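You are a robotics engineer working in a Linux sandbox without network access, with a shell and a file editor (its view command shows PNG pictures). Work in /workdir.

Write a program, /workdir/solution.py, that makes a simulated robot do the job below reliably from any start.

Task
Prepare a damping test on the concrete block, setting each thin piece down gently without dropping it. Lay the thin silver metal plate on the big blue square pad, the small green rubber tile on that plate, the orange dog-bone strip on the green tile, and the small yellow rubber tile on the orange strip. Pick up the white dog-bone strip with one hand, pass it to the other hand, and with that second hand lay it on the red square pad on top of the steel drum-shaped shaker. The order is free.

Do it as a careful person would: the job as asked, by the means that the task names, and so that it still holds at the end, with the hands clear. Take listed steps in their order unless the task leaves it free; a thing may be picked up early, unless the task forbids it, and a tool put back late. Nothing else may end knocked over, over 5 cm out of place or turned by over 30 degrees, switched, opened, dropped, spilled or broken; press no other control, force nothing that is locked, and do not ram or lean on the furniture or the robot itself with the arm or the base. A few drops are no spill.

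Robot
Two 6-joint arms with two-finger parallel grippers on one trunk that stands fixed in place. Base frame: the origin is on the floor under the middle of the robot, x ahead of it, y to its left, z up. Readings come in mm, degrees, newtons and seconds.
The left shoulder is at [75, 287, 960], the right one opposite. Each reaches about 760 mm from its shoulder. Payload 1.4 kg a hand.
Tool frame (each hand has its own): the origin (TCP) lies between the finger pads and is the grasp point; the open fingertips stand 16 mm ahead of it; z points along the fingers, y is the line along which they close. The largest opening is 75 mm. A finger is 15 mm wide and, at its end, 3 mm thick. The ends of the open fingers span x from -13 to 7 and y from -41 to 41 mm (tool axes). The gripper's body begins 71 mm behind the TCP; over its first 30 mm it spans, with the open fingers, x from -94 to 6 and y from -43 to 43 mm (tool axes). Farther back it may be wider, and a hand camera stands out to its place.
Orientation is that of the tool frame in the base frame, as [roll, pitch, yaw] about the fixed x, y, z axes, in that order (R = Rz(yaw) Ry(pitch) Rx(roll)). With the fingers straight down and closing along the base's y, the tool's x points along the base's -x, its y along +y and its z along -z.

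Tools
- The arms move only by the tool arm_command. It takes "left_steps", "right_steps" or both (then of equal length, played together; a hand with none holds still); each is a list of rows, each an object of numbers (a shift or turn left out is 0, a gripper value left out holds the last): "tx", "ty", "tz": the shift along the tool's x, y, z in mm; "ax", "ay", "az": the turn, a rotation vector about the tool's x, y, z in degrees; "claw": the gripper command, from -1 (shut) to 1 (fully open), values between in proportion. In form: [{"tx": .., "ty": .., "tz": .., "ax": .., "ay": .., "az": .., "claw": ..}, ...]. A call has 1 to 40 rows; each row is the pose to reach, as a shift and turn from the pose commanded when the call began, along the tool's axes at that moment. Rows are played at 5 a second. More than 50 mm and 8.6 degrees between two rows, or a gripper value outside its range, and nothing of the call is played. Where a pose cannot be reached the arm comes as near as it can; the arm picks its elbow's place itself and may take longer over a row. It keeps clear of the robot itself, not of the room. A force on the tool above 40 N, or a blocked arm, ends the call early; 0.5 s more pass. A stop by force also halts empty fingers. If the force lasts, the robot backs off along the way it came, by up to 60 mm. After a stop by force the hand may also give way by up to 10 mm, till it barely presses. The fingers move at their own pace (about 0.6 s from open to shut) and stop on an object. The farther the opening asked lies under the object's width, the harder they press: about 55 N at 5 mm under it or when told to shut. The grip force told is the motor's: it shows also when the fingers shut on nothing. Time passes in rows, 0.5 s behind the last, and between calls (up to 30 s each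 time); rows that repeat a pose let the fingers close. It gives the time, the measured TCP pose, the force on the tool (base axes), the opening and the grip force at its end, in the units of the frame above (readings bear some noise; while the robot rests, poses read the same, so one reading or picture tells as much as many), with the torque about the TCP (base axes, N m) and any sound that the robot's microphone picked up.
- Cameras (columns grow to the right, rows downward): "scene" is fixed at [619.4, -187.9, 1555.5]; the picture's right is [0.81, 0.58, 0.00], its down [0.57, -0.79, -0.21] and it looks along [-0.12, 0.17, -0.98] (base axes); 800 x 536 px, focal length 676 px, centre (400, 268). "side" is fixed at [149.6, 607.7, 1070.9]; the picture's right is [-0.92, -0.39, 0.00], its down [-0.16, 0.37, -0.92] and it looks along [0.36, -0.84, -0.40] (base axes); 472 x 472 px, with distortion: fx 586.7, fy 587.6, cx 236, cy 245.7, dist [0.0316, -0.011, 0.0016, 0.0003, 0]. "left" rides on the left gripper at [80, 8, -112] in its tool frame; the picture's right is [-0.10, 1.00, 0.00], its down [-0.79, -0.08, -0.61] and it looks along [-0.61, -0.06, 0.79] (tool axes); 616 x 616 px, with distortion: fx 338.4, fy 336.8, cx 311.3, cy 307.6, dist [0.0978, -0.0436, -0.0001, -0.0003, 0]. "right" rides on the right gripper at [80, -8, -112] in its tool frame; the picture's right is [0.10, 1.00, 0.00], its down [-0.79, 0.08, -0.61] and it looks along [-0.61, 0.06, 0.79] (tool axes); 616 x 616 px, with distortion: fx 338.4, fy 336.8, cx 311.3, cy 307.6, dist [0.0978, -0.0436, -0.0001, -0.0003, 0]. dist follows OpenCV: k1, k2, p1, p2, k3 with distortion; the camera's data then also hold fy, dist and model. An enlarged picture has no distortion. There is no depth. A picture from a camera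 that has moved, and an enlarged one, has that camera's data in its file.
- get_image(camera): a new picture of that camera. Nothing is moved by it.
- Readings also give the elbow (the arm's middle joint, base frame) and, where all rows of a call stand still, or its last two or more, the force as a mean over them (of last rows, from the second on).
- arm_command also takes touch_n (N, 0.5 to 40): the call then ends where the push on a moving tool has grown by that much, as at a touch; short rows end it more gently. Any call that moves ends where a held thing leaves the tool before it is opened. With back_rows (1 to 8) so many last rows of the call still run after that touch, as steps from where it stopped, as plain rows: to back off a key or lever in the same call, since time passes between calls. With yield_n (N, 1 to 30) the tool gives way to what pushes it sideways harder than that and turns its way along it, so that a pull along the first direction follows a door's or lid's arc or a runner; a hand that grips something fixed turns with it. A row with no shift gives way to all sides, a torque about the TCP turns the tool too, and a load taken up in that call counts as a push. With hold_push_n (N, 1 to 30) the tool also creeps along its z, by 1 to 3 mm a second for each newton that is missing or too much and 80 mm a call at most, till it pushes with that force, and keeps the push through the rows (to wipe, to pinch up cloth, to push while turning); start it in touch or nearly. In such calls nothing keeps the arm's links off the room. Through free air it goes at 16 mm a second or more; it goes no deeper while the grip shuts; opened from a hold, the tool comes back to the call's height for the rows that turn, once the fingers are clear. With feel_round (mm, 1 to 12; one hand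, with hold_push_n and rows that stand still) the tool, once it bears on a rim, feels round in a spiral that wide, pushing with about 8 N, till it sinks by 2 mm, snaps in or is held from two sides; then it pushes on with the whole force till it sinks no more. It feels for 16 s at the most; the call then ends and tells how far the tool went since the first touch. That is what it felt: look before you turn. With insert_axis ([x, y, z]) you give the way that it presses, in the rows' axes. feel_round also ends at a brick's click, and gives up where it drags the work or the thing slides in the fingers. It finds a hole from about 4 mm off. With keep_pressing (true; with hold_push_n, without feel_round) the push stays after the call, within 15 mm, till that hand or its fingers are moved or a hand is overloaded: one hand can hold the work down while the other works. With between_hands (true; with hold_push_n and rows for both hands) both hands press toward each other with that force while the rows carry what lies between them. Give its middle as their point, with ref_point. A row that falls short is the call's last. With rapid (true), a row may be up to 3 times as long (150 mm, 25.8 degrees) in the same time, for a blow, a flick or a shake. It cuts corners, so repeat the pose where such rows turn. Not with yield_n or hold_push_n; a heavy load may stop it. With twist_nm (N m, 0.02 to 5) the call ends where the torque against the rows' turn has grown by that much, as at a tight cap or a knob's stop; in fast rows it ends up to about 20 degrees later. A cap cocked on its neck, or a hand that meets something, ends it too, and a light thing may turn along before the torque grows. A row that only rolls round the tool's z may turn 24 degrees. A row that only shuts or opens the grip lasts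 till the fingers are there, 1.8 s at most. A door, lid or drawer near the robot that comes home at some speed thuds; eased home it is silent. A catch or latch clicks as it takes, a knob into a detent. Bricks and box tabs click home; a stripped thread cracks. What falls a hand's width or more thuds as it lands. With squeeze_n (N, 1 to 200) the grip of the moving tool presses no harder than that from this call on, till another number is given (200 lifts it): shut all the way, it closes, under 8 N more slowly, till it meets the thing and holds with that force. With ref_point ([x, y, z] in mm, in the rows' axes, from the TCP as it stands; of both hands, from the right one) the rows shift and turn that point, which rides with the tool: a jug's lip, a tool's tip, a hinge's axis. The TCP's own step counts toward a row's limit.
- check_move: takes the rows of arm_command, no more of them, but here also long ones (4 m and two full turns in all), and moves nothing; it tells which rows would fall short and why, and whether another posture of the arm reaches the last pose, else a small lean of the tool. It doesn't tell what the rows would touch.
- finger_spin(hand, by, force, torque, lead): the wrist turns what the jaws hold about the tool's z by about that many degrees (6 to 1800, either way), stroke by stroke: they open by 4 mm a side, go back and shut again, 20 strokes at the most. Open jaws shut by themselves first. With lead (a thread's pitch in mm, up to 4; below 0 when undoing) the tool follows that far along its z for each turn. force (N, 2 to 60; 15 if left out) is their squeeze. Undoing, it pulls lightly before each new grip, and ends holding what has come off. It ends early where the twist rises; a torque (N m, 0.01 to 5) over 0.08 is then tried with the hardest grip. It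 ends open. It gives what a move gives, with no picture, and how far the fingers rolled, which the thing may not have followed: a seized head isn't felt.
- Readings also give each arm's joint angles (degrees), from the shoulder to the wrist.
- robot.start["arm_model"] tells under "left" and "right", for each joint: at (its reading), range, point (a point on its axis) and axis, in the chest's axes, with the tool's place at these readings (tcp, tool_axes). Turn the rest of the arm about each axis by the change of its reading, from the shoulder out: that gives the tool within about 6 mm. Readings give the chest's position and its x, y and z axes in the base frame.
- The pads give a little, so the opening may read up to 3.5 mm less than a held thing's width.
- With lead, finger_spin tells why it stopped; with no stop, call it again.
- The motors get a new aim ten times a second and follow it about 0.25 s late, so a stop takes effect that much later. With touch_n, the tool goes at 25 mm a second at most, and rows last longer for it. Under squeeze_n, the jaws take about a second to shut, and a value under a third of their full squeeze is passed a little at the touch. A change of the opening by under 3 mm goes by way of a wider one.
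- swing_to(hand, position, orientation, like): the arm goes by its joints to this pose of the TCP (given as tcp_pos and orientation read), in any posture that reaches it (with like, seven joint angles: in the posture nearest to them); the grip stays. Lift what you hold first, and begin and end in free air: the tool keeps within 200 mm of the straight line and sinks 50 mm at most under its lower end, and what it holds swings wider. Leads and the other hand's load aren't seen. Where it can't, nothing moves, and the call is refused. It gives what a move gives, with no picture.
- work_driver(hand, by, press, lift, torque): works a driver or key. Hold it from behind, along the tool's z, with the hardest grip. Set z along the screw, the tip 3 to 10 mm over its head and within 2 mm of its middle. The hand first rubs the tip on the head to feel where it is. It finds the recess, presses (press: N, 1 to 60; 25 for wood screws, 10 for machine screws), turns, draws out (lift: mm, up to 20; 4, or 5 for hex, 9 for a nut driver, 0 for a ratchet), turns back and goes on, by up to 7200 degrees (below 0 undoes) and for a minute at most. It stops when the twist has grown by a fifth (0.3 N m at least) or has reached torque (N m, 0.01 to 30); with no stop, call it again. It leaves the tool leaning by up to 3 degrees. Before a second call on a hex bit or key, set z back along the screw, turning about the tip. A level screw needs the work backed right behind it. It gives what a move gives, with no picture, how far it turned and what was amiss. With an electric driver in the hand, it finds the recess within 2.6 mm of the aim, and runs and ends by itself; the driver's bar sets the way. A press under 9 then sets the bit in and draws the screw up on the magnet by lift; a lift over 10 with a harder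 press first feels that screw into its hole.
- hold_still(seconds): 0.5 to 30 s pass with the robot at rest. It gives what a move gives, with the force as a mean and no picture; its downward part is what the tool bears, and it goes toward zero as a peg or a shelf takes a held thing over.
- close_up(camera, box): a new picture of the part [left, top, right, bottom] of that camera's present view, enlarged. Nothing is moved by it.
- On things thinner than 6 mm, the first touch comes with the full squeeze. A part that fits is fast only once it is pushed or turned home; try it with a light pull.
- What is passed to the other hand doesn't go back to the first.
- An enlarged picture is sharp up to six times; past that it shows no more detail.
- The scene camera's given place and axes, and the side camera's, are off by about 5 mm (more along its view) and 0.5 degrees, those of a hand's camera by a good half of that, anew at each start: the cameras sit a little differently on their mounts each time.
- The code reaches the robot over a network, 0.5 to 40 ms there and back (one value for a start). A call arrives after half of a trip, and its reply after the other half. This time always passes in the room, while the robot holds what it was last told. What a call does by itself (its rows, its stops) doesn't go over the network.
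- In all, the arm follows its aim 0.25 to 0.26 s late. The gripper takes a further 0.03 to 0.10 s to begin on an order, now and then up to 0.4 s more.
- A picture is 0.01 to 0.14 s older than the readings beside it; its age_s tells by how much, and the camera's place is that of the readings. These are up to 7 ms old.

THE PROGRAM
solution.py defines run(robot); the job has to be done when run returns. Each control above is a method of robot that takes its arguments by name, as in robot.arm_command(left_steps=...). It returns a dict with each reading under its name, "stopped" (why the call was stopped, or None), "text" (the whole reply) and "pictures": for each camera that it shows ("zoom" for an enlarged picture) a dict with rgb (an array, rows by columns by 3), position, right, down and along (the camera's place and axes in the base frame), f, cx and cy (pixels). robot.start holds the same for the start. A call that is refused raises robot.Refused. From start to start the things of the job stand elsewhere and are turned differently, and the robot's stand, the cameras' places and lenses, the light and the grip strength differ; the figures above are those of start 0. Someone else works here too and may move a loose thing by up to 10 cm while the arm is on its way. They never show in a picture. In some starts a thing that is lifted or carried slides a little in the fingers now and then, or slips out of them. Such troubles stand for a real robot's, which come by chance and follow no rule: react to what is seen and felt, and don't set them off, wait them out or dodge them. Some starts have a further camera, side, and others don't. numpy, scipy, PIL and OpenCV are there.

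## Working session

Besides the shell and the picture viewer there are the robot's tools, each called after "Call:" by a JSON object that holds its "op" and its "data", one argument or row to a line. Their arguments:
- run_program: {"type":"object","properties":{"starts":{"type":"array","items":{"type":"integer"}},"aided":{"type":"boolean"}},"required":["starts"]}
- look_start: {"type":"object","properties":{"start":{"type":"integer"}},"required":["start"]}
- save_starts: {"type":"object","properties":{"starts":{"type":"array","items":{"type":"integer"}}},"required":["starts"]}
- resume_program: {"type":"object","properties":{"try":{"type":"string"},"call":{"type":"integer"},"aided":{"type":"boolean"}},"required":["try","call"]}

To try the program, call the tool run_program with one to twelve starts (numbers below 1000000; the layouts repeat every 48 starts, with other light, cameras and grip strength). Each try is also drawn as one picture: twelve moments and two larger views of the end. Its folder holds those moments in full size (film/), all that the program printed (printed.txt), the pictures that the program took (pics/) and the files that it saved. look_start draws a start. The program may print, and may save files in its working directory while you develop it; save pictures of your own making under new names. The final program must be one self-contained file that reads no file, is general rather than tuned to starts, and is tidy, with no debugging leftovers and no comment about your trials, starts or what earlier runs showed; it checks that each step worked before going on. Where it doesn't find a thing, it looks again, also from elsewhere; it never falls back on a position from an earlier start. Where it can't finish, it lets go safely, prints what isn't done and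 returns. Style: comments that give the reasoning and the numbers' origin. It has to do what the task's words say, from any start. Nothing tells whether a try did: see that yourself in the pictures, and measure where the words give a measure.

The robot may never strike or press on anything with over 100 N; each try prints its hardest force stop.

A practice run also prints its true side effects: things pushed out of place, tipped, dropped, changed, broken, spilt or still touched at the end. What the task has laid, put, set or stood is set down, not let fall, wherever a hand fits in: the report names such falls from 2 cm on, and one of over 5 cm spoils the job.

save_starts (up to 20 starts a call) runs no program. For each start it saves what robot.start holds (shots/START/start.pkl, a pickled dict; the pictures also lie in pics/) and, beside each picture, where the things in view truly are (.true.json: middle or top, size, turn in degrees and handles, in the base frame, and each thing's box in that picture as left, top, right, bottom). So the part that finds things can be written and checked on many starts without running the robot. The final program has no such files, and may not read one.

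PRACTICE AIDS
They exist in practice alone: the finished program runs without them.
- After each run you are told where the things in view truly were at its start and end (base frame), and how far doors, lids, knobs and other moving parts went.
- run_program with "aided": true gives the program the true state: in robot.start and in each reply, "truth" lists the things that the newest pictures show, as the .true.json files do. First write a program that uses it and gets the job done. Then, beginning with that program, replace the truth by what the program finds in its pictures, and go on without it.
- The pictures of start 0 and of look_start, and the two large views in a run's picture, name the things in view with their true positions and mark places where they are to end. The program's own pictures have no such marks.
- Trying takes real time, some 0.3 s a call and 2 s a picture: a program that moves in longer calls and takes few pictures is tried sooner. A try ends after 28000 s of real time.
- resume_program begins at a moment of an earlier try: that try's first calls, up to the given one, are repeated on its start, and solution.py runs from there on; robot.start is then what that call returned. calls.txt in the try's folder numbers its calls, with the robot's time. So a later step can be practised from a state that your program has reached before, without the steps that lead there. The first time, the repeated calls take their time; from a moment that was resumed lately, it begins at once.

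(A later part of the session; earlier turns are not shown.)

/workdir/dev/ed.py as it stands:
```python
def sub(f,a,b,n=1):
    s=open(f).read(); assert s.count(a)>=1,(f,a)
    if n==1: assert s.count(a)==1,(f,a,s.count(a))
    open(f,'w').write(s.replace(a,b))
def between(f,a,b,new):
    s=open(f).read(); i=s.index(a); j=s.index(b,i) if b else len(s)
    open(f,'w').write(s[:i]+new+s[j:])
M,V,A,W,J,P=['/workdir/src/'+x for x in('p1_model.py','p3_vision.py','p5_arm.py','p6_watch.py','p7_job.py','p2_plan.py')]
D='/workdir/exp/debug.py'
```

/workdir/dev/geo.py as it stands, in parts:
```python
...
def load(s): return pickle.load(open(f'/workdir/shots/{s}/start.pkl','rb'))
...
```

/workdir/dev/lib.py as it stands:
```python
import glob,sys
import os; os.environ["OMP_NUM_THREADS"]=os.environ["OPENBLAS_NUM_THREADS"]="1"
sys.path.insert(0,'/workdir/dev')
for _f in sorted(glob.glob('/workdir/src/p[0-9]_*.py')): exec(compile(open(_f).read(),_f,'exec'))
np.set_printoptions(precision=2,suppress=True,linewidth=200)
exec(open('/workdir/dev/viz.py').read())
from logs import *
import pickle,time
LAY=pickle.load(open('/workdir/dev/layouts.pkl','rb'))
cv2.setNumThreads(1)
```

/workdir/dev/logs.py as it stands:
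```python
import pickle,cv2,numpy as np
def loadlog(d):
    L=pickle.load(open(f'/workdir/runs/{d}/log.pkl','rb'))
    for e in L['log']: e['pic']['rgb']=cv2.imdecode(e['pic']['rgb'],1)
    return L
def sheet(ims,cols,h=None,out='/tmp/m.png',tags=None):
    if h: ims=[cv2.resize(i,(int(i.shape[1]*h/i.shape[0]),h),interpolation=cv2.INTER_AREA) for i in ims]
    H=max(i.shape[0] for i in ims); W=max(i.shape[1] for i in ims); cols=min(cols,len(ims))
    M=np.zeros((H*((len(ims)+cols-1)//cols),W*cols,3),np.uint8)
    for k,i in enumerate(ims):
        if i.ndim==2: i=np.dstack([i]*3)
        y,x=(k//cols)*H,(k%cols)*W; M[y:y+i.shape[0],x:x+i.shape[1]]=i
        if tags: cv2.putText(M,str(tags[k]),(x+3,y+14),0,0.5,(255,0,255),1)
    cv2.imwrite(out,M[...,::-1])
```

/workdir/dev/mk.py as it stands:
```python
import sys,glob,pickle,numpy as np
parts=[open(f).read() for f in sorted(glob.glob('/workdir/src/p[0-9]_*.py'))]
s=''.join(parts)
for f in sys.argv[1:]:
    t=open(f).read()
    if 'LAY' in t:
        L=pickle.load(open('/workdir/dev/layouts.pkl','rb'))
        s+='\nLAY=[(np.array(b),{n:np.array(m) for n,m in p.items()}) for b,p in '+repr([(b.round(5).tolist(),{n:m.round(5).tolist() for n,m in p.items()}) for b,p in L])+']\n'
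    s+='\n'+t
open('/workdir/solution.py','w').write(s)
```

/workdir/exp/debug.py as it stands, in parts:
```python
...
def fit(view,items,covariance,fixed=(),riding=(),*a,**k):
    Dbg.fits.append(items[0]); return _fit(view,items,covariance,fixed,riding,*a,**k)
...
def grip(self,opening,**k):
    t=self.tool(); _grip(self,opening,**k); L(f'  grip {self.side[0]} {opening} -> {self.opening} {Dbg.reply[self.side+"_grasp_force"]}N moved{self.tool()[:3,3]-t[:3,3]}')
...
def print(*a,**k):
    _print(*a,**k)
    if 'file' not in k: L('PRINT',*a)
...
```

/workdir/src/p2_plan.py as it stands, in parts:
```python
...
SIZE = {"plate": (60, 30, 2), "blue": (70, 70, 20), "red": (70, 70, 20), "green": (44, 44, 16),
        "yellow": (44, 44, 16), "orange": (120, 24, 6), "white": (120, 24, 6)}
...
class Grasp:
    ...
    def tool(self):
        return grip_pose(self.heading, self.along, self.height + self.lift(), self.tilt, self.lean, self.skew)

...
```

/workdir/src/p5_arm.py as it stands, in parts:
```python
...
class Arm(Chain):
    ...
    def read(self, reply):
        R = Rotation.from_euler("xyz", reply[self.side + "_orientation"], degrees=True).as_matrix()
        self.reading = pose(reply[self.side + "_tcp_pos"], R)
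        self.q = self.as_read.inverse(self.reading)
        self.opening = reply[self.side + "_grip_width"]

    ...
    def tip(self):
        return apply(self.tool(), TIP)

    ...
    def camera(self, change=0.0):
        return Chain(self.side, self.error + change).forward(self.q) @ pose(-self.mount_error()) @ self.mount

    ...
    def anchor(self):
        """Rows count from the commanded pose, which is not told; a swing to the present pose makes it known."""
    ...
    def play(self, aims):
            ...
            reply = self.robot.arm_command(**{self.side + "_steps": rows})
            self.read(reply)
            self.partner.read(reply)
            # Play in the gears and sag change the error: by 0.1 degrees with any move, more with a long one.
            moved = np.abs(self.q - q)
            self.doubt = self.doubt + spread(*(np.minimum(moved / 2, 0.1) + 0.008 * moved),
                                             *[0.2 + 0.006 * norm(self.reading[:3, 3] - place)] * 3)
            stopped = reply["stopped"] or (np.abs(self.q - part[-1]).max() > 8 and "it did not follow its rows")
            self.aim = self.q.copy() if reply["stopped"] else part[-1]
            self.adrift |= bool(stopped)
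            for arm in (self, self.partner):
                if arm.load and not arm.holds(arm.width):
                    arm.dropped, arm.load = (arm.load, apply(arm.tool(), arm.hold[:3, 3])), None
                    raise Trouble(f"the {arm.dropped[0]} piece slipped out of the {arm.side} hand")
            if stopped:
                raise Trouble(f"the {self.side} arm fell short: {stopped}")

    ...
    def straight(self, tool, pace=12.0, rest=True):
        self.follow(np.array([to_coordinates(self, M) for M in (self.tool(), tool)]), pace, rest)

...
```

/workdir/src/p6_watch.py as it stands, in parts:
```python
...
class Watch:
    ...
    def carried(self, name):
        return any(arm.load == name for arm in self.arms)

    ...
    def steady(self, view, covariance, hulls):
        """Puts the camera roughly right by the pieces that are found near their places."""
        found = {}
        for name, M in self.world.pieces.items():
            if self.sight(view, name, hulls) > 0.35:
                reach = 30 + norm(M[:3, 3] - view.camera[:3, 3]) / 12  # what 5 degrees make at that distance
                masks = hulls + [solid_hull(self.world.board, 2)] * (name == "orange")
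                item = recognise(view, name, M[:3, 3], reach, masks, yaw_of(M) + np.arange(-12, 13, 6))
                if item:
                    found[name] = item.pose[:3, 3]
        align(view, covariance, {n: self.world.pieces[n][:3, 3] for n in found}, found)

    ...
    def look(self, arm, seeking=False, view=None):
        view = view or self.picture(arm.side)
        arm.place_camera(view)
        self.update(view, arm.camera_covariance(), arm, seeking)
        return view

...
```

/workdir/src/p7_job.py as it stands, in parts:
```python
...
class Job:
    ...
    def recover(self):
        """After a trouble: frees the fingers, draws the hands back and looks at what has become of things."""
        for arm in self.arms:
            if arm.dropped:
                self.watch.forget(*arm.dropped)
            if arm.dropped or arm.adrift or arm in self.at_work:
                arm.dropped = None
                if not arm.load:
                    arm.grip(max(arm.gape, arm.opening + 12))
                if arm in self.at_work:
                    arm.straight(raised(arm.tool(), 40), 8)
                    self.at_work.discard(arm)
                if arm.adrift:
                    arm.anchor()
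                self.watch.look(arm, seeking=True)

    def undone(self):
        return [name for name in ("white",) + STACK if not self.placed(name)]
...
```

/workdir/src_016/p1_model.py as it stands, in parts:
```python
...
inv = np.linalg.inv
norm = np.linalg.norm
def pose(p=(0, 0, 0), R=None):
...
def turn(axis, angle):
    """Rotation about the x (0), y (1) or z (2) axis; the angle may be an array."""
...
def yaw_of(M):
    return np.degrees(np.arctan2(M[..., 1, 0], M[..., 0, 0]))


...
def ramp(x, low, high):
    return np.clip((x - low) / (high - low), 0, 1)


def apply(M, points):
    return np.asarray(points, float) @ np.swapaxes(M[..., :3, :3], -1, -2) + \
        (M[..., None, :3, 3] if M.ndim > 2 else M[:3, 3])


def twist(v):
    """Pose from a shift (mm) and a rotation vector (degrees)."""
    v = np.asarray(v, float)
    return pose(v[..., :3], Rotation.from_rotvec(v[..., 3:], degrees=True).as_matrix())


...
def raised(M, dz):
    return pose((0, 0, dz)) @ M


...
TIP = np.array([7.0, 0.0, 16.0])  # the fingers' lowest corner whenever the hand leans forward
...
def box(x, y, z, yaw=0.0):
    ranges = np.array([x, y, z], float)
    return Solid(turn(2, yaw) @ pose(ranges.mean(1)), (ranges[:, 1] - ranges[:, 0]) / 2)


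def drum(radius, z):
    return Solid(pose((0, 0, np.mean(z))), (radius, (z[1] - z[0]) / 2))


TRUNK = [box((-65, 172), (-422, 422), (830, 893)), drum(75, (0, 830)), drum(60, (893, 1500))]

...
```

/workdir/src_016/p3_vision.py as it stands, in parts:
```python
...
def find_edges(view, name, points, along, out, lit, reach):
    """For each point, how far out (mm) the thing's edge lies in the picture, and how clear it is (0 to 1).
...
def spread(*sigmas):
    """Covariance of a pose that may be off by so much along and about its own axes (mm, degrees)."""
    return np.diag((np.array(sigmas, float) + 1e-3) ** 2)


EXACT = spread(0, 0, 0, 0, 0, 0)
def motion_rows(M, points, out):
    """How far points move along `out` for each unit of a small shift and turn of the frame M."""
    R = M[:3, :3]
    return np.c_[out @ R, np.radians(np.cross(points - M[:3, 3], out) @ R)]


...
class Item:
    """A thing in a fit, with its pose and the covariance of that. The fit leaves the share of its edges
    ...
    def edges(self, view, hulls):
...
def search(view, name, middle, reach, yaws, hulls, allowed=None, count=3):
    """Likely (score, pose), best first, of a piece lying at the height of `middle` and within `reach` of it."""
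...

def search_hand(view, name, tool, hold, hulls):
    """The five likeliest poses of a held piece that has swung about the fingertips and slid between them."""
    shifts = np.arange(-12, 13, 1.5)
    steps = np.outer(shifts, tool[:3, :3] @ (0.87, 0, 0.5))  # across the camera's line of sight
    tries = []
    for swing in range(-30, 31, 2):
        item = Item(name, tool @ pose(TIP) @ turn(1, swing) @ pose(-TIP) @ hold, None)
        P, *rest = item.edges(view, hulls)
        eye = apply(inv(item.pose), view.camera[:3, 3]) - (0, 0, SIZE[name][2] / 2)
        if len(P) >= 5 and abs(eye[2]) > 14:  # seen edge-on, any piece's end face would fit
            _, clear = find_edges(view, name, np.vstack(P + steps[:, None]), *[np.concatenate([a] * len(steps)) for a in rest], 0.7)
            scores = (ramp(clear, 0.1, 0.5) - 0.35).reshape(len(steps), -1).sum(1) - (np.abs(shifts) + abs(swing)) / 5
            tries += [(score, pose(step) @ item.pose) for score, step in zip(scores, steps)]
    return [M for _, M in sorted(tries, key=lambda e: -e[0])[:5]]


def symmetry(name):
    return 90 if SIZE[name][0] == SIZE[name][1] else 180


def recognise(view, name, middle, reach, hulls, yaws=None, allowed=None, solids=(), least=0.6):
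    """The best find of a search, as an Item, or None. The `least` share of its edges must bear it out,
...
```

View /workdir/start0/pics/000_scene.png

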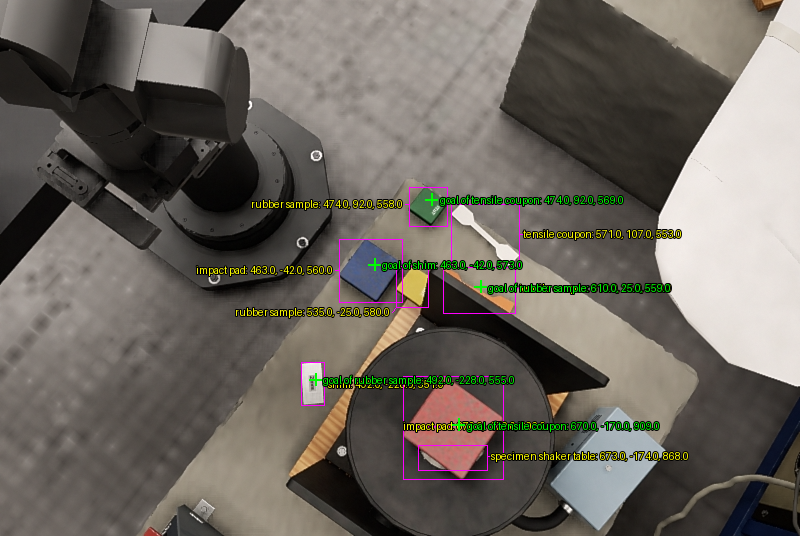

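```bash
cd /workdir && sed -n 1,75p runs/017_start58/trace.txt | cut -c1-260; cat dev/feas3.py; cat dev/replay.py
```

```text
[  2   1.7] look0S - re1.0/1.0 bl1.0/1.0 gr1.0/1.0 ye1.0/1.0 or1.0/1.0 pl0.9/1.0 bo0.8/0.4 re->[550.4 386.6 886. ][ 0.4  5.2 -0.   0.   0.  -0. ] bl->[417.5 258.  550. ] gr->[250.  415.6 550. ] ye->[350.1 389.7 572. ] or->[347.4 499.5 550. ] pl->[466.8 189.6 5
[  2   1.7] look1S l re1.0/0.2 bl1.0/1.0 gr1.0/1.0 ye0.9/1.0 or1.0/1.0 pl1.0/1.0 wh1.0/1.0 bo0.7/0.5 tip[ 248.6  351.  1003.8] d[ 7.  -5.3  1.4  2.3  0.9 -0.6] wh->[414.3 593.3 550. ] 3.1s
[  2   1.7] look2S r  tip[ 390.7 -300.9  868.4] d[ 0.  0.  0. -0.  0. -0.] 0.3s
[  2   1.7] == pick  white left {'heading': 180.0, 'along': -47.0, 'tilt': 30.0, 'lean': 0.0, 'skew': 0.0, 'opening': 37.0}
[  2   1.7]   path least99 0.0s kind0 ends99,99
[  3  28.4]   move r len161 miss[ 0.7  0.4 -0.6][-0.  -0.  -0.2] F[-2.8  1.4 -2.9] w75.1
[  3  28.4]   path least39 0.5s kind0 ends99,41
[  4  33.6]   move l len494 miss[ 0.2  1.2 -0.5][-0.  0.  0.] F[ 2.2  1.6 -0.6] w37.1
[  5  33.6] look3S l bl0.9/0.3 ye0.7/0.6 or1.0/1.0 pl0.0/0.1 wh0.8/0.8 bo0.9/0.3 tip[360.1 572.9 601.3] d[-4.2 -7.5  5.8  0.6  0.1 -0.1] wh->[412.4 595.9 550. ][ 2.6 -1.9 -0.  -0.   0.  -0. ] 1.0s
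[  6  37.3]   move l len54 miss[1.  0.3 0.3][ 0.2  0.1 -0. ] F[ 1.3  0.8 -1.2] w37.1
[  7  37.3] look4  l or0.9/0.9 wh0.7/1.0 bo0.9/0.3 tip[364.3 612.3 564. ] d[-0.7  0.1 -0.8  0.2  0.4 -0.3] 0.5s
[  8  39.6]   move l len3 miss[0.8 1.2 1.1][-0.1  0.2 -0. ] F[-1.8 -1.5  1. ] w37.1
[  9  42.0]   move l len13 miss[-0.5 -0.6 -0.4][-0.2  0.   0. ] F[-0.9 -2.2  1.8] w37.1
[ 11  43.9]   touch l borne True calls3 miss[-0.5 -0.9 -1.4] F[-1.7 -3.4  6.3]
[ 12  44.6]   relax l by[0.  0.1 0.2] lag[ 0.  -0.6  2.  -1.8 -0.4 -0.2]
[ 13  44.6] look5  l or0.8/0.9 wh0.7/1.0 bo1.0/0.2 tip[363.1 611.2 548.7] d[-0.5  0.3 -0.2  0.   0.1 -0. ] 0.3s
[ 14  46.2]   grip l 0 -> 22.7 53.5N moved[1.5 0.4 1.1]
[ 15  48.8]   move l len30 miss[-1.7 -3.4 -3. ][ 0.5  0.2 -0.2] F[-0.9 -1.4  0.5] w22.7
[ 16  48.8] look6  l ye0.2/0.2 or0.9/1.0 bo0.9/0.2 *wh0.7/0.8 tip[361.7 609.  576.5] d[ 0.8  0.3 -0.2 -0.1  0.   0. ] dhold[ 0.8 -0.3  0.5  0.   1.7  0.3] off[-141.5  207.6 -329. ] lev[-1.5  0.5] 0.5s
[ 16  48.8] == hand_over white left
[ 16  48.8]   handover (np.float64(0.05), array([370., 240., 720.]), 105, 0, -54, np.float64(85.0))
[ 16  48.8]   path least22 3.4s kind1 ends22,27
[ 17  60.1]   move l len556 miss[-2.1  0.9  0.5][ 0.  0. -0.] F[ 0.5  0.5 -1.3] w22.7
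[ 18  60.1] look7S l bl1.0/1.0 pl0.9/1.0 bo1.0/0.2 *wh0.7/0.8 tip[356.4 291.5 725. ] d[-0.9  1.4 -4.5 -0.4 -0.   0.1] dhold[ 0.   0.1 -0.  -0.2 -0.  -0.1] fits(6, 0) off[-181.6 -143.3 -181.8] lev[ 0.1 -0.6] 2.5s
[ 18  60.1]   path least46 0.1s kind1 ends99,46
[ 19  69.5]   move r len597 miss[-0.2 -0.1  2.5][-0.  -0.1 -0.1] F[0.7 0.  0.5] w44.1
[ 20  69.5] look8S r wh0.3/0.7 tip[394.  147.8 729.8] d[ 0. -0.  0.  0.  0.  0.] 0.9s
[ 20  69.5] TROUBLE the white piece is not to be seen in its place
[ 20  69.5] PRINT Setback: the white piece is not to be seen in its place.
[ 20  69.5] == hand_over white left
[ 20  69.5]   handover (np.float64(0.05), array([370., 240., 720.]), 105, 0, -54, np.float64(85.0))
[ 20  69.5]   path least40 0.0s kind0 ends40,99
[ 21  78.8]   move r len595 miss[-1.   0.8 -0.2][-0.1  0.5 -0.2] F[-3.9  1.3 -2.8] w44.1
[ 21  78.8]   path least27 0.0s kind0 ends28,27
[ 22  80.6]   move l len6 miss[-1.6 -0.6 -0.1][ 0.2 -0.  -0.1] F[-0.6 -0.1  0.2] w22.7
[ 23  80.6] look9S l bl1.0/1.0 pl1.0/1.0 bo1.0/0.2 *wh0.7/0.8 tip[356.  288.6 720.3] d[-0.2  0.1 -0.2  0.   0.   0. ] dhold[ 0.   0.  -0.  -0.1 -0.  -0. ] off[-182.1 -146.2 -186.6] lev[ 0.1 -0.1] 1.0s
[ 23  80.6]   path least39 0.0s kind1 ends99,39
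[ 24  88.4]   move r len596 miss[ 1.8 -1.   2. ][ 0.2  0.  -0.1] F[-1.6 -1.8  1.7] w44.1
[ 25  88.4] look10S r wh0.4/0.7 tip[395.5 143.9 724.2] d[ 0.  0.  0.  0. -0. -0.] 1.1s
[ 25  88.4] TROUBLE the white piece is not to be seen in its place
[ 25  88.4] PRINT Setback: the white piece is not to be seen in its place.
[ 25  88.4] == hand_over white left
[ 25  88.4]   handover (np.float64(0.05), array([370., 240., 720.]), 105, 0, -54, np.float64(85.0))
[ 25  88.4]   path least40 0.0s kind0 ends40,99
[ 26  98.1]   move r len594 miss[-1.4 -0.6 -2.7][-0.   0.6  0. ] F[-2.4  0.3 -2.5] w44.1
[ 26  98.1]   path least27 0.0s kind0 ends28,27
[ 27  99.9]   move l len1 miss[ 0.5 -0.2  0.3][-0.1 -0.1  0. ] F[0.6 0.3 0. ] w22.7
[ 28  99.9] look11S l bl1.0/1.0 pl1.0/1.0 bo1.0/0.2 *wh0.7/0.8 tip[357.8 288.5 720.6] d[-0.6 -0.2  0.   0.   0.   0.1] dhold[ 0.1  0.   0.  -0.1 -0.1 -0. ] off[-180.4 -146.2 -186.1] lev[-0.  -0.3] 1.0s
[ 28  99.9]   path least39 0.0s kind1 ends99,39
[ 29 107.5]   move r len596 miss[1.8 1.9 4. ][ 0.3 -0.1 -0.5] F[-1.6 -1.2  0.9] w44.1
[ 30 107.5] look12S r wh0.4/0.7 tip[397.3 146.9 727.1] d[ 0.  0. -0. -0.  0. -0.] 0.9s
[ 30 107.5] TROUBLE the white piece is not to be seen in its place
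[ 30 107.5] PRINT Setback: the white piece is not to be seen in its place.
[ 30 107.5] == hand_over white left
[ 30 107.5]   handover (np.float64(0.04), array([370., 240., 720.]), 105, 0, -54, np.float64(85.0))
[ 30 107.5]   path least37 0.0s kind0 ends37,99
[ 31 116.8]   move r len596 miss[ 2.2  0.8 -2. ][-0.2  0.2 -0.1] F[ 1.9 -1.6  1.1] w44.1
[ 31 116.8]   path least27 0.1s kind0 ends28,27
[ 32 118.7]   move l len1 miss[-1.1 -1.6 -0. ][ 0.2 -0.1  0.2] F[-0.1 -0.5 -1.4] w22.7
[ 33 118.7] look13S l bl1.0/1.0 pl1.0/1.0 bo1.0/0.2 *wh0.7/0.8 tip[356.6 287.9 720. ] d[ 0.   0.1 -0.3 -0.   0.1 -0. ] dhold[ 0.1 -0.  -0.  -0.1 -0.   0. ] off[-181.7 -146.8 -186.9] lev[ 0.2 -0.1] 0.9s
[ 33 118.7]   path least39 0.0s kind1 ends99,39
[ 34 126.2]   move r len594 miss[-0.7  0.9  1.4][-0.  -0.2 -0.3] F[-2.2 -1.8 -1.5] w44.1
[ 35 126.2] look14S r wh0.4/0.8 tip[393.1 145.3 723.5] d[ 0.  0. -0. -0. -0. -0.] 0.8s
[ 35 126.2] TROUBLE the white piece is not to be seen in its place
[ 35 126.2] PRINT Setback: the white piece is not to be seen in its place.
[ 35 126.2] == hand_over white left
[ 35 126.2]   handover (np.float64(0.05), array([370., 240., 720.]), 105, 0, -54, np.float64(85.0))
[ 35 126.2]   path least39 0.0s kind0 ends39,99
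[ 36 135.6]   move r len596 miss[ 0.6  0.1 -1.1][ 0.2  0.5 -0.2] F[0.6 0.9 0.1] w44.1
[ 36 135.6]   path least27 0.0s kind0 ends27,27
[ 37 137.4]   move l len1 miss[-1.5  0.3 -1.6][ 0.1 -0.  -0.3] F[ 0.6  0.2 -1. ] w22.7
[ 38 137.4] look15S l bl1.0/1.0 pl0.9/1.0 bo1.0/0.2 *wh0.7/0.8 tip[356.1 289.  718.7] d[-0.1 -0.1 -0.   0.   0.1  0. ] dhold[-0.   0.  -0.  -0.1 -0.  -0. ] off[-181.9 -145.6 -188.1] lev[0.2 0.1] 1.0s
[ 38 137.4]   path least39 0.0s kind1 ends99,39
[ 39 145.1]   move r len597 miss[ 0.1 -0.5  2.4][ 0.2 -0.1 -0.3] F[-1.4 -0.6  1. ] w44.1
[ 40 145.1] look16S r wh0.4/0.8 tip[394.4 145.5 723.3] d[-0.  0.  0.  0.  0. -0.] 1.1s
from lib import *
import pickle,time,sys
A=[Chain('left'),Chain('right')]
def ds(p): return 'NONE'+' '*26 if not p else f'{p[0]:4.1f} {p[1].side[0]} t{p[2].tilt:3.0f} a{p[2].along:3.0f} l{p[2].lean:3.0f} k{p[2].skew:3.0f} w{p[2].width:2.0f}'
for s in (range(48) if len(sys.argv)<2 else map(int,sys.argv[1:])):
    t0=time.time(); w=World(*LAY[s]); p=plan_white(w,A); line=f'{s:2d} W '+ds(p)
    if p:
        tk=A[p[1] is A[0]]
        h=plan_handover(w,p[1],tk,p[2].hold(),p[2].width,second_grasps(w,tk)); line+=f' @{h[1][:3,3].astype(int)} t{h[2].tilt:2.0f} a{h[2].along}'
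    w=w.changed(white=None); t1=time.time()
    for n in('plate','green','orange','yellow'):
        p=plan_move(w,A,n); line+=' | '+ds(p)
        M=ranked_lays(w,n,p[1],p[2].hold(),p[2].width,w.top(GOAL[n]))[0][1] if p else w.top(GOAL[n])
        w=w.changed(**{n:M})
    print(line,'%.0f %.0f'%(t1-t0,time.time()-t1),flush=True)
from lib import *
import json
class Rob: pass
def looks(run):
    d=sorted(glob.glob(f'/workdir/runs/*{run}'))[-1]; out={}
    pics={}
    for f in sorted(glob.glob(d+'/pics/*.json')):
        if 'true' in f: continue
        p=json.load(open(f)); pics[(os.path.basename(f)[4:-5],tuple(np.round(p['position'],1)))]=(f,p)
    for b in pickle.load(open(d+'/looks.pkl','rb')):
        e=pickle.loads(b); e['dir']=d
        if e['pic'] is None or e['call']<3: f=d+f'/pics/000_{e["side"]}.json'; p=json.load(open(f))
        else: f,p=pics[(e['side'],tuple(np.round(e['pic']['position'],1)))]
        e['file']=f.replace('.json','.png'); e['p']=p; out[e['n']]=e
    return out
def restore(e):
    arms={}
    for s,v in e['arms'].items():
        a=Arm.__new__(Arm); a.__dict__.update(copy.deepcopy(v)); a.as_read=Chain(s); a.__dict__.setdefault('rival',None); arms[s]=a
    w=Watch.__new__(Watch); w.__dict__.update(copy.deepcopy(e['watch'])); w.arms=list(arms.values()); w.world=World(*e['world'])
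    p=dict(e['p']); p['rgb']=cv2.imread(e['file'])[...,::-1]
    v=View(p,w.gains[e['side']]); v.camera=e['camera']
    return w,arms[e['side']],v
```

```bash
cd /workdir && python3 dev/ov.py 3 500 0 017_start58:2,8,10 2>&1 | tail -2; cat dev/ov.py | head -30
```

```text
import sys,cv2,glob; sys.path.insert(0,'/workdir/dev')
from logs import sheet
# usage: ov.py COLS HEIGHT CROP(0/1) run:n,n,n ...
ims=[];tags=[]
for a in sys.argv[4:]:
    r,ns=a.split(':'); d=sorted(glob.glob(f'/workdir/runs/*{r}'))[-1]
    for n in ns.split(','):
        for k in (range(int(n.split('-')[0]),int(n.split('-')[1])+1) if '-' in n else [int(n)]):
            im=cv2.imread(f'{d}/o{k:03d}.jpg')[...,::-1]
            if sys.argv[3]=='1' and im.shape[0]==616: im=im[30:410,118:498]
            ims.append(im); tags.append(f'{r}:{k}')
sheet(ims,int(sys.argv[1]),int(sys.argv[2]),tags=tags)
```

View /tmp/m.png

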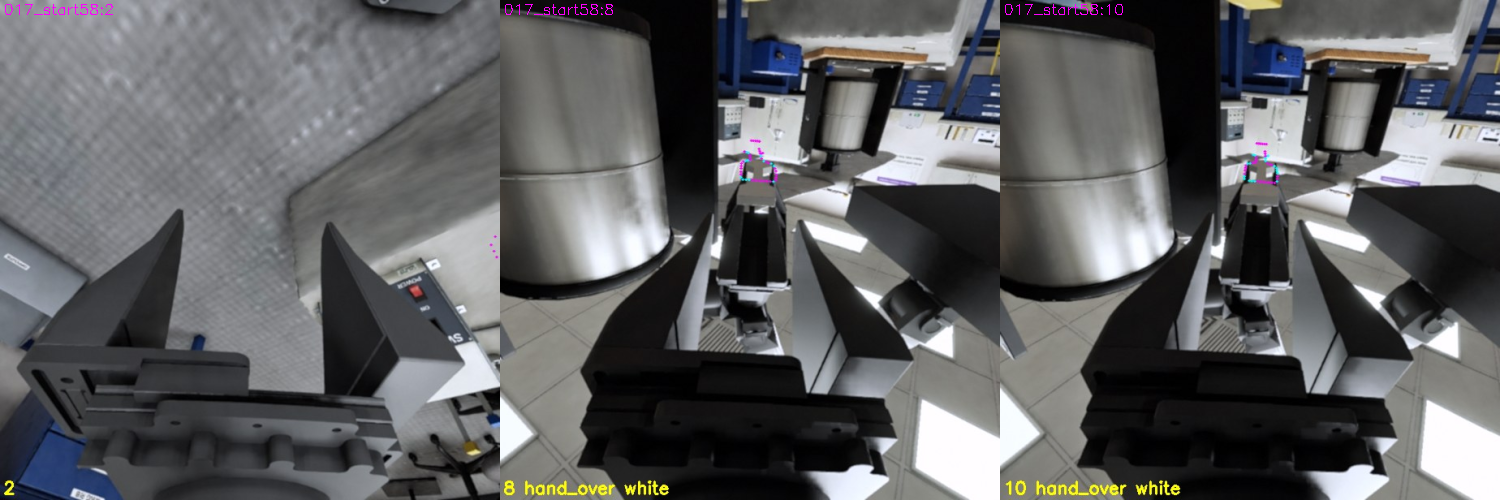

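```bash
cd /workdir && cat > dev/tk.py <<'E'
import glob,re,sys
for f in sorted(sum([glob.glob(f'/workdir/runs/{r}_start*/trace.txt') for r in sys.argv[1:]],[])):
    L=open(f).read().split('\n'); 
    for i,l in enumerate(L):
        if '== hand_over' in l:
            g=l.split()[-1][0]; t='lr'[g=='l']; tilt=re.findall(r'float64\(([\d.]+)\)\)',L[i+1]); out=[]
            for m in L[i+1:]:
                if '==' in m or f'grip {t}' in m: break
                k=re.search(r'look(\d+)(S| ) '+t+r' (.*?) ?tip.*? d(\[.*?\])',m)
                if k:
                    w=re.search(r'wh[\d./]+',k[3]); d=[float(x) for x in re.findall(r'-?[\d.]+',k[4])]
                    out.append(f'{k[1]}:{w and w[0][2:]} n{len(k[3].split())} d{(d[0]**2+d[1]**2+d[2]**2)**.5:.0f}')
            print(f.split('/')[-2],t,tilt,' | '.join(out)); break
E
python3 dev/tk.py 013 014 015 016 017
```

```text
013_start0 r ['35.0'] 8:1.0/0.8 n4 d6 | 9:0.9/0.9 n4 d1 | 10:1.0/0.8 n4 d2
013_start11 r ['35.0'] 8:1.0/0.9 n6 d3 | 9:0.9/0.9 n6 d4 | 10:0.9/0.9 n6 d1
013_start13 r ['60.0'] 8:0.9/0.9 n6 d6 | 9:0.9/0.7 n6 d1 | 10:0.9/0.6 n6 d0
013_start14 r ['45.0'] 8:0.9/0.8 n5 d7 | 9:0.9/0.8 n6 d1 | 10:0.8/0.8 n6 d1
013_start15 r ['45.0'] 8:0.9/0.9 n6 d12 | 9:0.9/0.8 n6 d1 | 10:0.9/0.9 n6 d1
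013_start16 r ['35.0'] 8:1.0/0.8 n6 d2 | 9:0.9/0.9 n6 d1 | 10:0.9/0.9 n6 d1
013_start2 r ['50.0'] 8:0.9/0.9 n6 d7 | 9:0.9/0.9 n6 d1 | 10:0.7/0.9 n6 d1
013_start4 r ['50.0'] 8:1.0/0.9 n5 d7 | 9:0.9/0.8 n6 d1 | 10:0.9/0.9 n5 d0
013_start5 r ['35.0'] 9:1.0/0.8 n5 d10 | 10:1.0/0.9 n5 d1 | 11:0.9/0.8 n5 d0
013_start6 r ['35.0'] 8:1.0/0.9 n5 d14 | 9:1.0/0.9 n5 d1 | 10:0.9/0.9 n5 d1
013_start8 r ['50.0'] 8:0.9/0.9 n6 d8 | 9:0.9/0.9 n5 d2 | 10:0.8/0.9 n5 d1
013_start9 r ['35.0'] 8:1.0/0.8 n5 d10 | 9:0.9/0.8 n5 d0 | 10:1.0/0.8 n5 d1
014_start17 r ['45.0'] 8:1.0/0.9 n4 d2 | 9:0.9/0.9 n5 d1 | 10:0.9/0.9 n5 d0
014_start18 r ['35.0'] 8:0.6/0.9 n5 d12 | 9:0.5/0.9 n5 d1 | 10:0.5/0.9 n5 d0
014_start19 r ['35.0'] 8:1.0/0.8 n5 d18 | 9:0.9/0.9 n6 d1 | 10:1.0/0.9 n6 d2
014_start20 r ['50.0'] 8:0.8/0.9 n5 d9 | 9:0.8/0.8 n5 d1 | 10:0.8/0.9 n5 d0
014_start21 r ['35.0'] 8:0.6/0.9 n4 d5 | 9:0.7/0.9 n4 d1 | 10:0.6/0.9 n4 d0
014_start22 r ['35.0'] 8:1.0/0.8 n6 d5 | 9:1.0/0.9 n7 d5 | 10:1.0/0.9 n7 d1
014_start23 r ['40.0'] 8:1.0/0.9 n6 d11 | 9:1.0/0.9 n6 d1 | 10:0.8/0.9 n6 d2
014_start24 r ['35.0'] 8:1.0/0.9 n5 d15 | 9:1.0/0.9 n6 d0 | 10:1.0/0.9 n6 d1
014_start26 r ['45.0'] 8:0.8/0.8 n5 d22 | 9:0.9/0.9 n6 d2 | 10:0.9/0.9 n6 d1
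014_start27 r ['35.0'] 8:0.7/0.9 n5 d11 | 9:0.6/0.9 n5 d1 | 10:0.6/0.9 n5 d0
014_start9 r ['35.0'] 8:1.0/0.8 n5 d9 | 9:0.9/0.9 n5 d0 | 10:1.0/0.9 n5 d1
015_start25 r ['35.0'] 8:1.0/0.8 n6 d11 | 9:0.9/0.9 n5 d2 | 10:1.0/0.9 n5 d1
015_start28 r ['35.0'] 8:1.0/0.8 n6 d16 | 9:0.9/0.9 n6 d5 | 10:0.9/0.9 n6 d1
015_start29 r ['35.0'] 8:1.0/0.8 n6 d4 | 9:0.9/0.9 n6 d1 | 10:0.9/0.9 n6 d0
015_start30 r ['35.0'] 8:1.0/0.8 n5 d7 | 9:0.9/0.9 n6 d1 | 10:1.0/0.9 n6 d1
015_start31 r ['65.0'] 8:0.7/0.7 n4 d8 | 9:0.5/0.7 n4 d1 | 10:0.7/0.7 n4 d1
015_start32 r ['35.0'] 8:1.0/0.8 n5 d5 | 9:0.8/0.8 n5 d2 | 10:0.9/0.9 n5 d1
015_start33 r ['35.0'] 8:1.0/0.9 n6 d13 | 9:0.9/0.9 n6 d1 | 10:0.9/0.9 n6 d1
015_start34 r ['35.0'] 8:1.0/0.8 n5 d8 | 9:1.0/0.9 n5 d0 | 10:1.0/0.9 n5 d1
015_start35 r ['35.0'] 8:0.6/0.8 n5 d20 | 9:0.6/0.9 n6 d1 | 10:0.6/0.9 n6 d1
015_start36 r ['35.0'] 8:1.0/0.8 n6 d6 | 9:1.0/0.9 n6 d1 | 10:0.9/0.9 n6 d1
015_start37 r ['50.0'] 8:0.9/0.8 n5 d15 | 9:0.9/0.9 n5 d0 | 10:0.9/0.8 n5 d0
016_start36 r ['45.0'] 9:1.0/0.8 n4 d8 | 10:0.8/0.9 n4 d1 | 11:0.8/0.9 n4 d0
016_start38 r ['25.0'] 9:0.8/0.9 n4 d9 | 10:0.9/0.9 n4 d1 | 11:0.9/0.9 n4 d1
016_start39 r ['60.0'] 8:0.9/0.6 n5 d6 | 9:0.9/0.7 n5 d0 | 10:1.0/0.6 n5 d1
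016_start40 r ['45.0'] 8:0.9/0.9 n6 d9 | 9:0.9/0.9 n6 d1 | 10:0.8/0.8 n6 d1
016_start41 r ['35.0'] 8:1.0/0.9 n6 d5 | 9:1.0/0.9 n6 d1 | 10:0.9/0.9 n6 d1
016_start42 r ['50.0'] 8:1.0/0.8 n5 d10 | 9:0.9/0.8 n5 d1 | 10:0.9/0.8 n5 d1
016_start43 r ['70.0'] 8:0.6/0.5 n4 d8 | 9:0.9/0.5 n4 d2 | 10:0.9/0.7 n4 d1
016_start44 r ['45.0'] 8:1.0/0.9 n5 d6 | 9:0.9/0.9 n6 d2 | 10:0.9/0.9 n6 d1
016_start45 r ['50.0'] 9:0.9/0.9 n5 d19 | 10:0.9/0.8 n5 d2 | 11:0.9/0.9 n5 d2
016_start46 r ['65.0'] 8:1.0/0.7 n6 d14 | 9:0.9/0.7 n6 d1 | 10:0.6/0.7 n6 d2
016_start47 r ['35.0'] 8:1.0/0.8 n5 d5 | 9:1.0/0.9 n6 d1 | 10:1.0/0.9 n6 d0
017_start34 r ['35.0'] 8:1.0/0.8 n4 d6 | 9:1.0/0.9 n5 d1 | 10:1.0/0.9 n5 d1
017_start38 r ['25.0'] 9:0.9/0.8 n3 d9 | 10:1.0/0.9 n4 d1 | 11:0.8/0.9 n4 d1
017_start43 r ['70.0'] 8:0.9/0.5 n4 d7 | 9:0.8/0.5 n4 d1 | 10:0.9/0.5 n4 d1
017_start45 r ['50.0'] 8:1.0/0.9 n5 d19 | 9:0.9/0.9 n5 d2 | 10:0.9/0.8 n5 d2
017_start46 r ['65.0'] 8:1.0/0.6 n5 d14 | 9:0.8/0.6 n5 d2 | 10:0.9/0.7 n4 d3
017_start52 r ['50.0'] 8:0.9/0.8 n5 d10 | 9:0.9/0.9 n6 d1 | 10:0.9/0.8 n6 d1
017_start56 r ['50.0'] 8:0.9/0.9 n5 d2 | 9:0.9/0.9 n6 d1 | 10:0.9/0.9 n6 d0
017_start58 r ['85.0'] 8:0.3/0.7 n1 d0
017_start75 r ['35.0'] 10:1.0/0.9 n5 d6 | 11:0.9/0.9 n5 d2 | 12:0.9/0.9 n5 d1
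017_start79 r ['60.0'] 8:0.6/0.7 n5 d2 | 9:0.6/0.6 n5 d1 | 10:0.3/0.6 n4 d1
017_start86 r ['25.0'] 11:0.9/0.9 n4 d4 | 12:1.0/0.9 n4 d2 | 13:0.9/0.9 n4 d2
017_start91 r ['70.0'] 8:0.7/0.5 n4 d8 | 9:0.6/0.5 n4 d1 | 10:0.8/0.7 n4 d1
```

```bash
cd /workdir && cp -r src src_017 && cat > /tmp/e.py <<'E'
import sys; sys.path.insert(0,'/workdir/dev')
from ed import *
# C: the robot's own guard
sub(M,'''TRUNK = [box((-65, 172), (-422, 422), (830, 893)), drum(75, (0, 830)), drum(60, (893, 1500))]''',
'''# The beam that bears the arms, with the room below it that check_move refuses them; the pedestal; the mast.
TRUNK = [box((-65, 172), (-422, 422), (765, 893)), drum(75, (0, 830)), drum(60, (893, 1500))]''')
# B: recovery
sub(A,'''            self.aim = self.q.copy() if reply["stopped"] else part[-1]
''','''            self.aim = self.q.copy() if stopped else part[-1]
''')
sub(J,'''                arm.dropped = None
                if not arm.load:
                    arm.grip(max(arm.gape, arm.opening + 12))
                if arm in self.at_work:
                    arm.straight(raised(arm.tool(), 40), 8)
                    self.at_work.discard(arm)
                if arm.adrift:
                    arm.anchor()
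''','''                arm.dropped = None
                if arm.adrift:
                    arm.anchor()
                if not arm.load:
                    arm.grip(max(arm.gape, arm.opening + 12))
                if arm in self.at_work:
                    arm.straight(raised(arm.tool(), 40), 8)
                    self.at_work.discard(arm)
                if arm.adrift:
                    arm.anchor()
''')
# A: shift search
between(V,'def search_hand(','def symmetry(','''def edge_scores(view, name, M, hulls, moves):
    """How well a piece's edges lie on edges in the picture after each of some small moves (n, 4, 4)."""
    P, *rest = Item(name, M, None).edges(view, hulls)
    if len(P) < 5:
        return np.full(len(moves), -np.inf)
    _, clear = find_edges(view, name, np.vstack(apply(moves, P)), *[np.concatenate([a] * len(moves)) for a in rest], 0.7)
    return (ramp(clear, 0.1, 0.5) - 0.35).reshape(len(moves), -1).sum(1)


def search_hand(view, name, tool, hold, hulls):
    """The five likeliest poses of a held piece that has swung about the fingertips and slid between them."""
    shifts = np.arange(-12, 13, 1.5)
    moves = pose(np.outer(shifts, tool[:3, :3] @ (0.87, 0, 0.5)))  # across the camera's line of sight
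    tries = []
    for swing in range(-30, 31, 2):
        M = tool @ pose(TIP) @ turn(1, swing) @ pose(-TIP) @ hold
        if abs(apply(inv(M), view.camera[:3, 3])[2] - SIZE[name][2] / 2) > 14:  # seen edge-on, any end face would fit
            tries += zip(edge_scores(view, name, M, hulls, moves) - (np.abs(shifts) + abs(swing)) / 5, moves @ M)
    return [M for _, M in sorted(tries, key=lambda e: -e[0])[:5]]


def search_air(view, name, M, covariance, hulls):
    """Where a piece that another hand holds up seems to be, to a camera that may be 30 mm off at it; or None.
    This needs no view from above."""
    across = np.linalg.svd((M[:3, 3] - view.camera[:3, 3])[None])[2][1:]
    J = motion_rows(view.camera, M[:3, 3], across)
    gain, shifts, tries = covariance @ J.T @ inv(J @ covariance @ J.T), np.arange(-30, 31, 1.5), []
    for shift in shifts:
        offsets = np.c_[shifts, np.full(len(shifts), shift)]
        moves = view.camera @ twist(offsets @ gain.T) @ inv(view.camera)
        tries += zip(edge_scores(view, name, M, hulls, moves) - norm(offsets, axis=1) / 8, moves @ M)
    finds = [Item(name, M, spread(3, 3, 3, 2, 2, 2)) for _, M in sorted(tries, key=lambda e: -e[0])[:5]]
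    for item in finds:
        fit(copy.copy(view), [item], EXACT, hulls, reaches=(2, 1.5, 1))
    return max((item for item in finds if item.support > 0.55), key=lambda item: item.support * item.count, default=None)


''')
sub(W,'''                item = recognise(view, name, M[:3, 3], reach, masks, yaw_of(M) + np.arange(-12, 13, 6))
''','''                item = recognise(view, name, M[:3, 3], reach, masks, yaw_of(M) + np.arange(-12, 13, 6))
                if not item and self.carried(name):
                    item = search_air(view, name, M, covariance, hulls)
''')
E
python3 /tmp/e.py && python3 dev/mk.py && cd dev && cat lib.py | head -20; cat rp.py
```

```text
import glob,sys
import os; os.environ["OMP_NUM_THREADS"]=os.environ["OPENBLAS_NUM_THREADS"]="1"
sys.path.insert(0,'/workdir/dev')
for _f in sorted(glob.glob('/workdir/src/p[0-9]_*.py')): exec(compile(open(_f).read(),_f,'exec'))
np.set_printoptions(precision=2,suppress=True,linewidth=200)
exec(open('/workdir/dev/viz.py').read())
from logs import *
import pickle,time
LAY=pickle.load(open('/workdir/dev/layouts.pkl','rb'))
cv2.setNumThreads(1)
from replay import *
# usage: rp.py COLS HEIGHT CROP run:n,n,a-b ...
ims=[];tags=[]
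for a in sys.argv[4:]:
    r,ns=a.split(':'); E=looks(r)
    for n in ns.split(','):
      for k in (range(int(n.split('-')[0]),int(n.split('-')[1])+1) if '-' in n else [int(n)]):
        if k not in E: continue
        e=E[k]; w,arm,v=restore(e); before=arm.tool(); P0=dict(w.world.pieces); h0=arm.hold if arm.load else None; t0=time.time()
        items=w.update(v,e['cov'],arm,e['seeking'])
        s=f'{r}:{k}{"S" if e["seeking"] else " "} '+' '.join(f'{i.name[:2]}{i.support:.1f}/{i.seen:.1f}' for i in items if i.seen>.1)+f' d{untwist(inv(before@pose(TIP))@arm.tool()@pose(TIP)).round(1)}'
        for n,M in w.world.pieces.items():
            d=untwist(inv(P0[n])@M) if n in P0 else None
            if d is None or norm(d)>2.5: s+=f' {n[:2]}->{M[:3,3].round(1)}'+('' if d is None else f'{d.round(1)}')
        s+=''.join(f' LOST {n}' for n in P0 if n not in w.world.pieces)
        if h0 is not None: s+=f' dhold{untwist(inv(h0)@arm.hold).round(1)}'
        print(s,'%.1fs'%(time.time()-t0))
        im=draw(v,items,[solid_hull(s,1) for s in w.world.rig]+[h for o in w.arms if o is not arm for h in o.hulls()]+hand_hulls(arm.tool(),arm.opening))
        if sys.argv[3]=='1': im=im[30:410,118:498]
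        if sys.argv[3]=='2': im=im[160:360,208:408]
        ims.append(im); tags.append(f'{r}:{k}')
sheet(ims,int(sys.argv[1]),int(sys.argv[2]),tags=tags)
```

```bash
cd /workdir/dev && python3 rp.py 4 380 1 017_start58:8,10,12,14,16,18,20,22 && python3 -c "
import pickle;d=pickle.load(open('/workdir/shots/0/start.pkl','rb'));print([k for k in d])"
```

```text
017_start58:8S wh0.7/0.8 d[ 7.2 -2.6  8.8  1.   0.8  1.3] 5.5s
017_start58:10S wh0.6/0.7 d[ 6.2  0.1 10.8 -0.1  0.6  0.9] wh->[368.7 239.2 719.8][-1.   0.5  0.4  0.2 -1.8 -1.9] 6.0s
017_start58:12S wh0.9/0.8 d[ 6.1 -2.3 12.7  1.2  1.3  2.1] wh->[370.6 239.  719.9][-1.2  0.4 -0.  -0.2 -2.5  1.4] 3.6s
017_start58:14S wh0.5/0.8 d[ 4.6 -1.8 16.5 -0.   0.3  0.5] 3.7s
017_start58:16S wh0.8/0.8 d[ 5.7 -2.9 11.5  1.3  1.1  1.8] 3.5s
017_start58:18S wh0.7/0.8 d[ 4.8 -2.4 12.   1.1  0.9  1.5] 3.9s
017_start58:20S wh0.8/0.8 d[ 5.3 -2.5 11.9  1.4  1.2  2.1] 4.6s
017_start58:22S wh0.8/0.8 d[ 5.2 -1.8 12.   1.2  1.   1.5] 3.5s
['stopped', 'text', 'time', 'left_tcp_pos', 'left_orientation', 'left_ft_force', 'left_wrist_torque', 'left_grip_width', 'left_grasp_force', 'left_joint angles', 'left_elbow', 'right_tcp_pos', 'right_orientation', 'right_ft_force', 'right_wrist_torque', 'right_grip_width', 'right_grasp_force', 'right_joint angles', 'right_elbow', 'chest position', 'chest axes', 'pictures', 'arm_model']
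```

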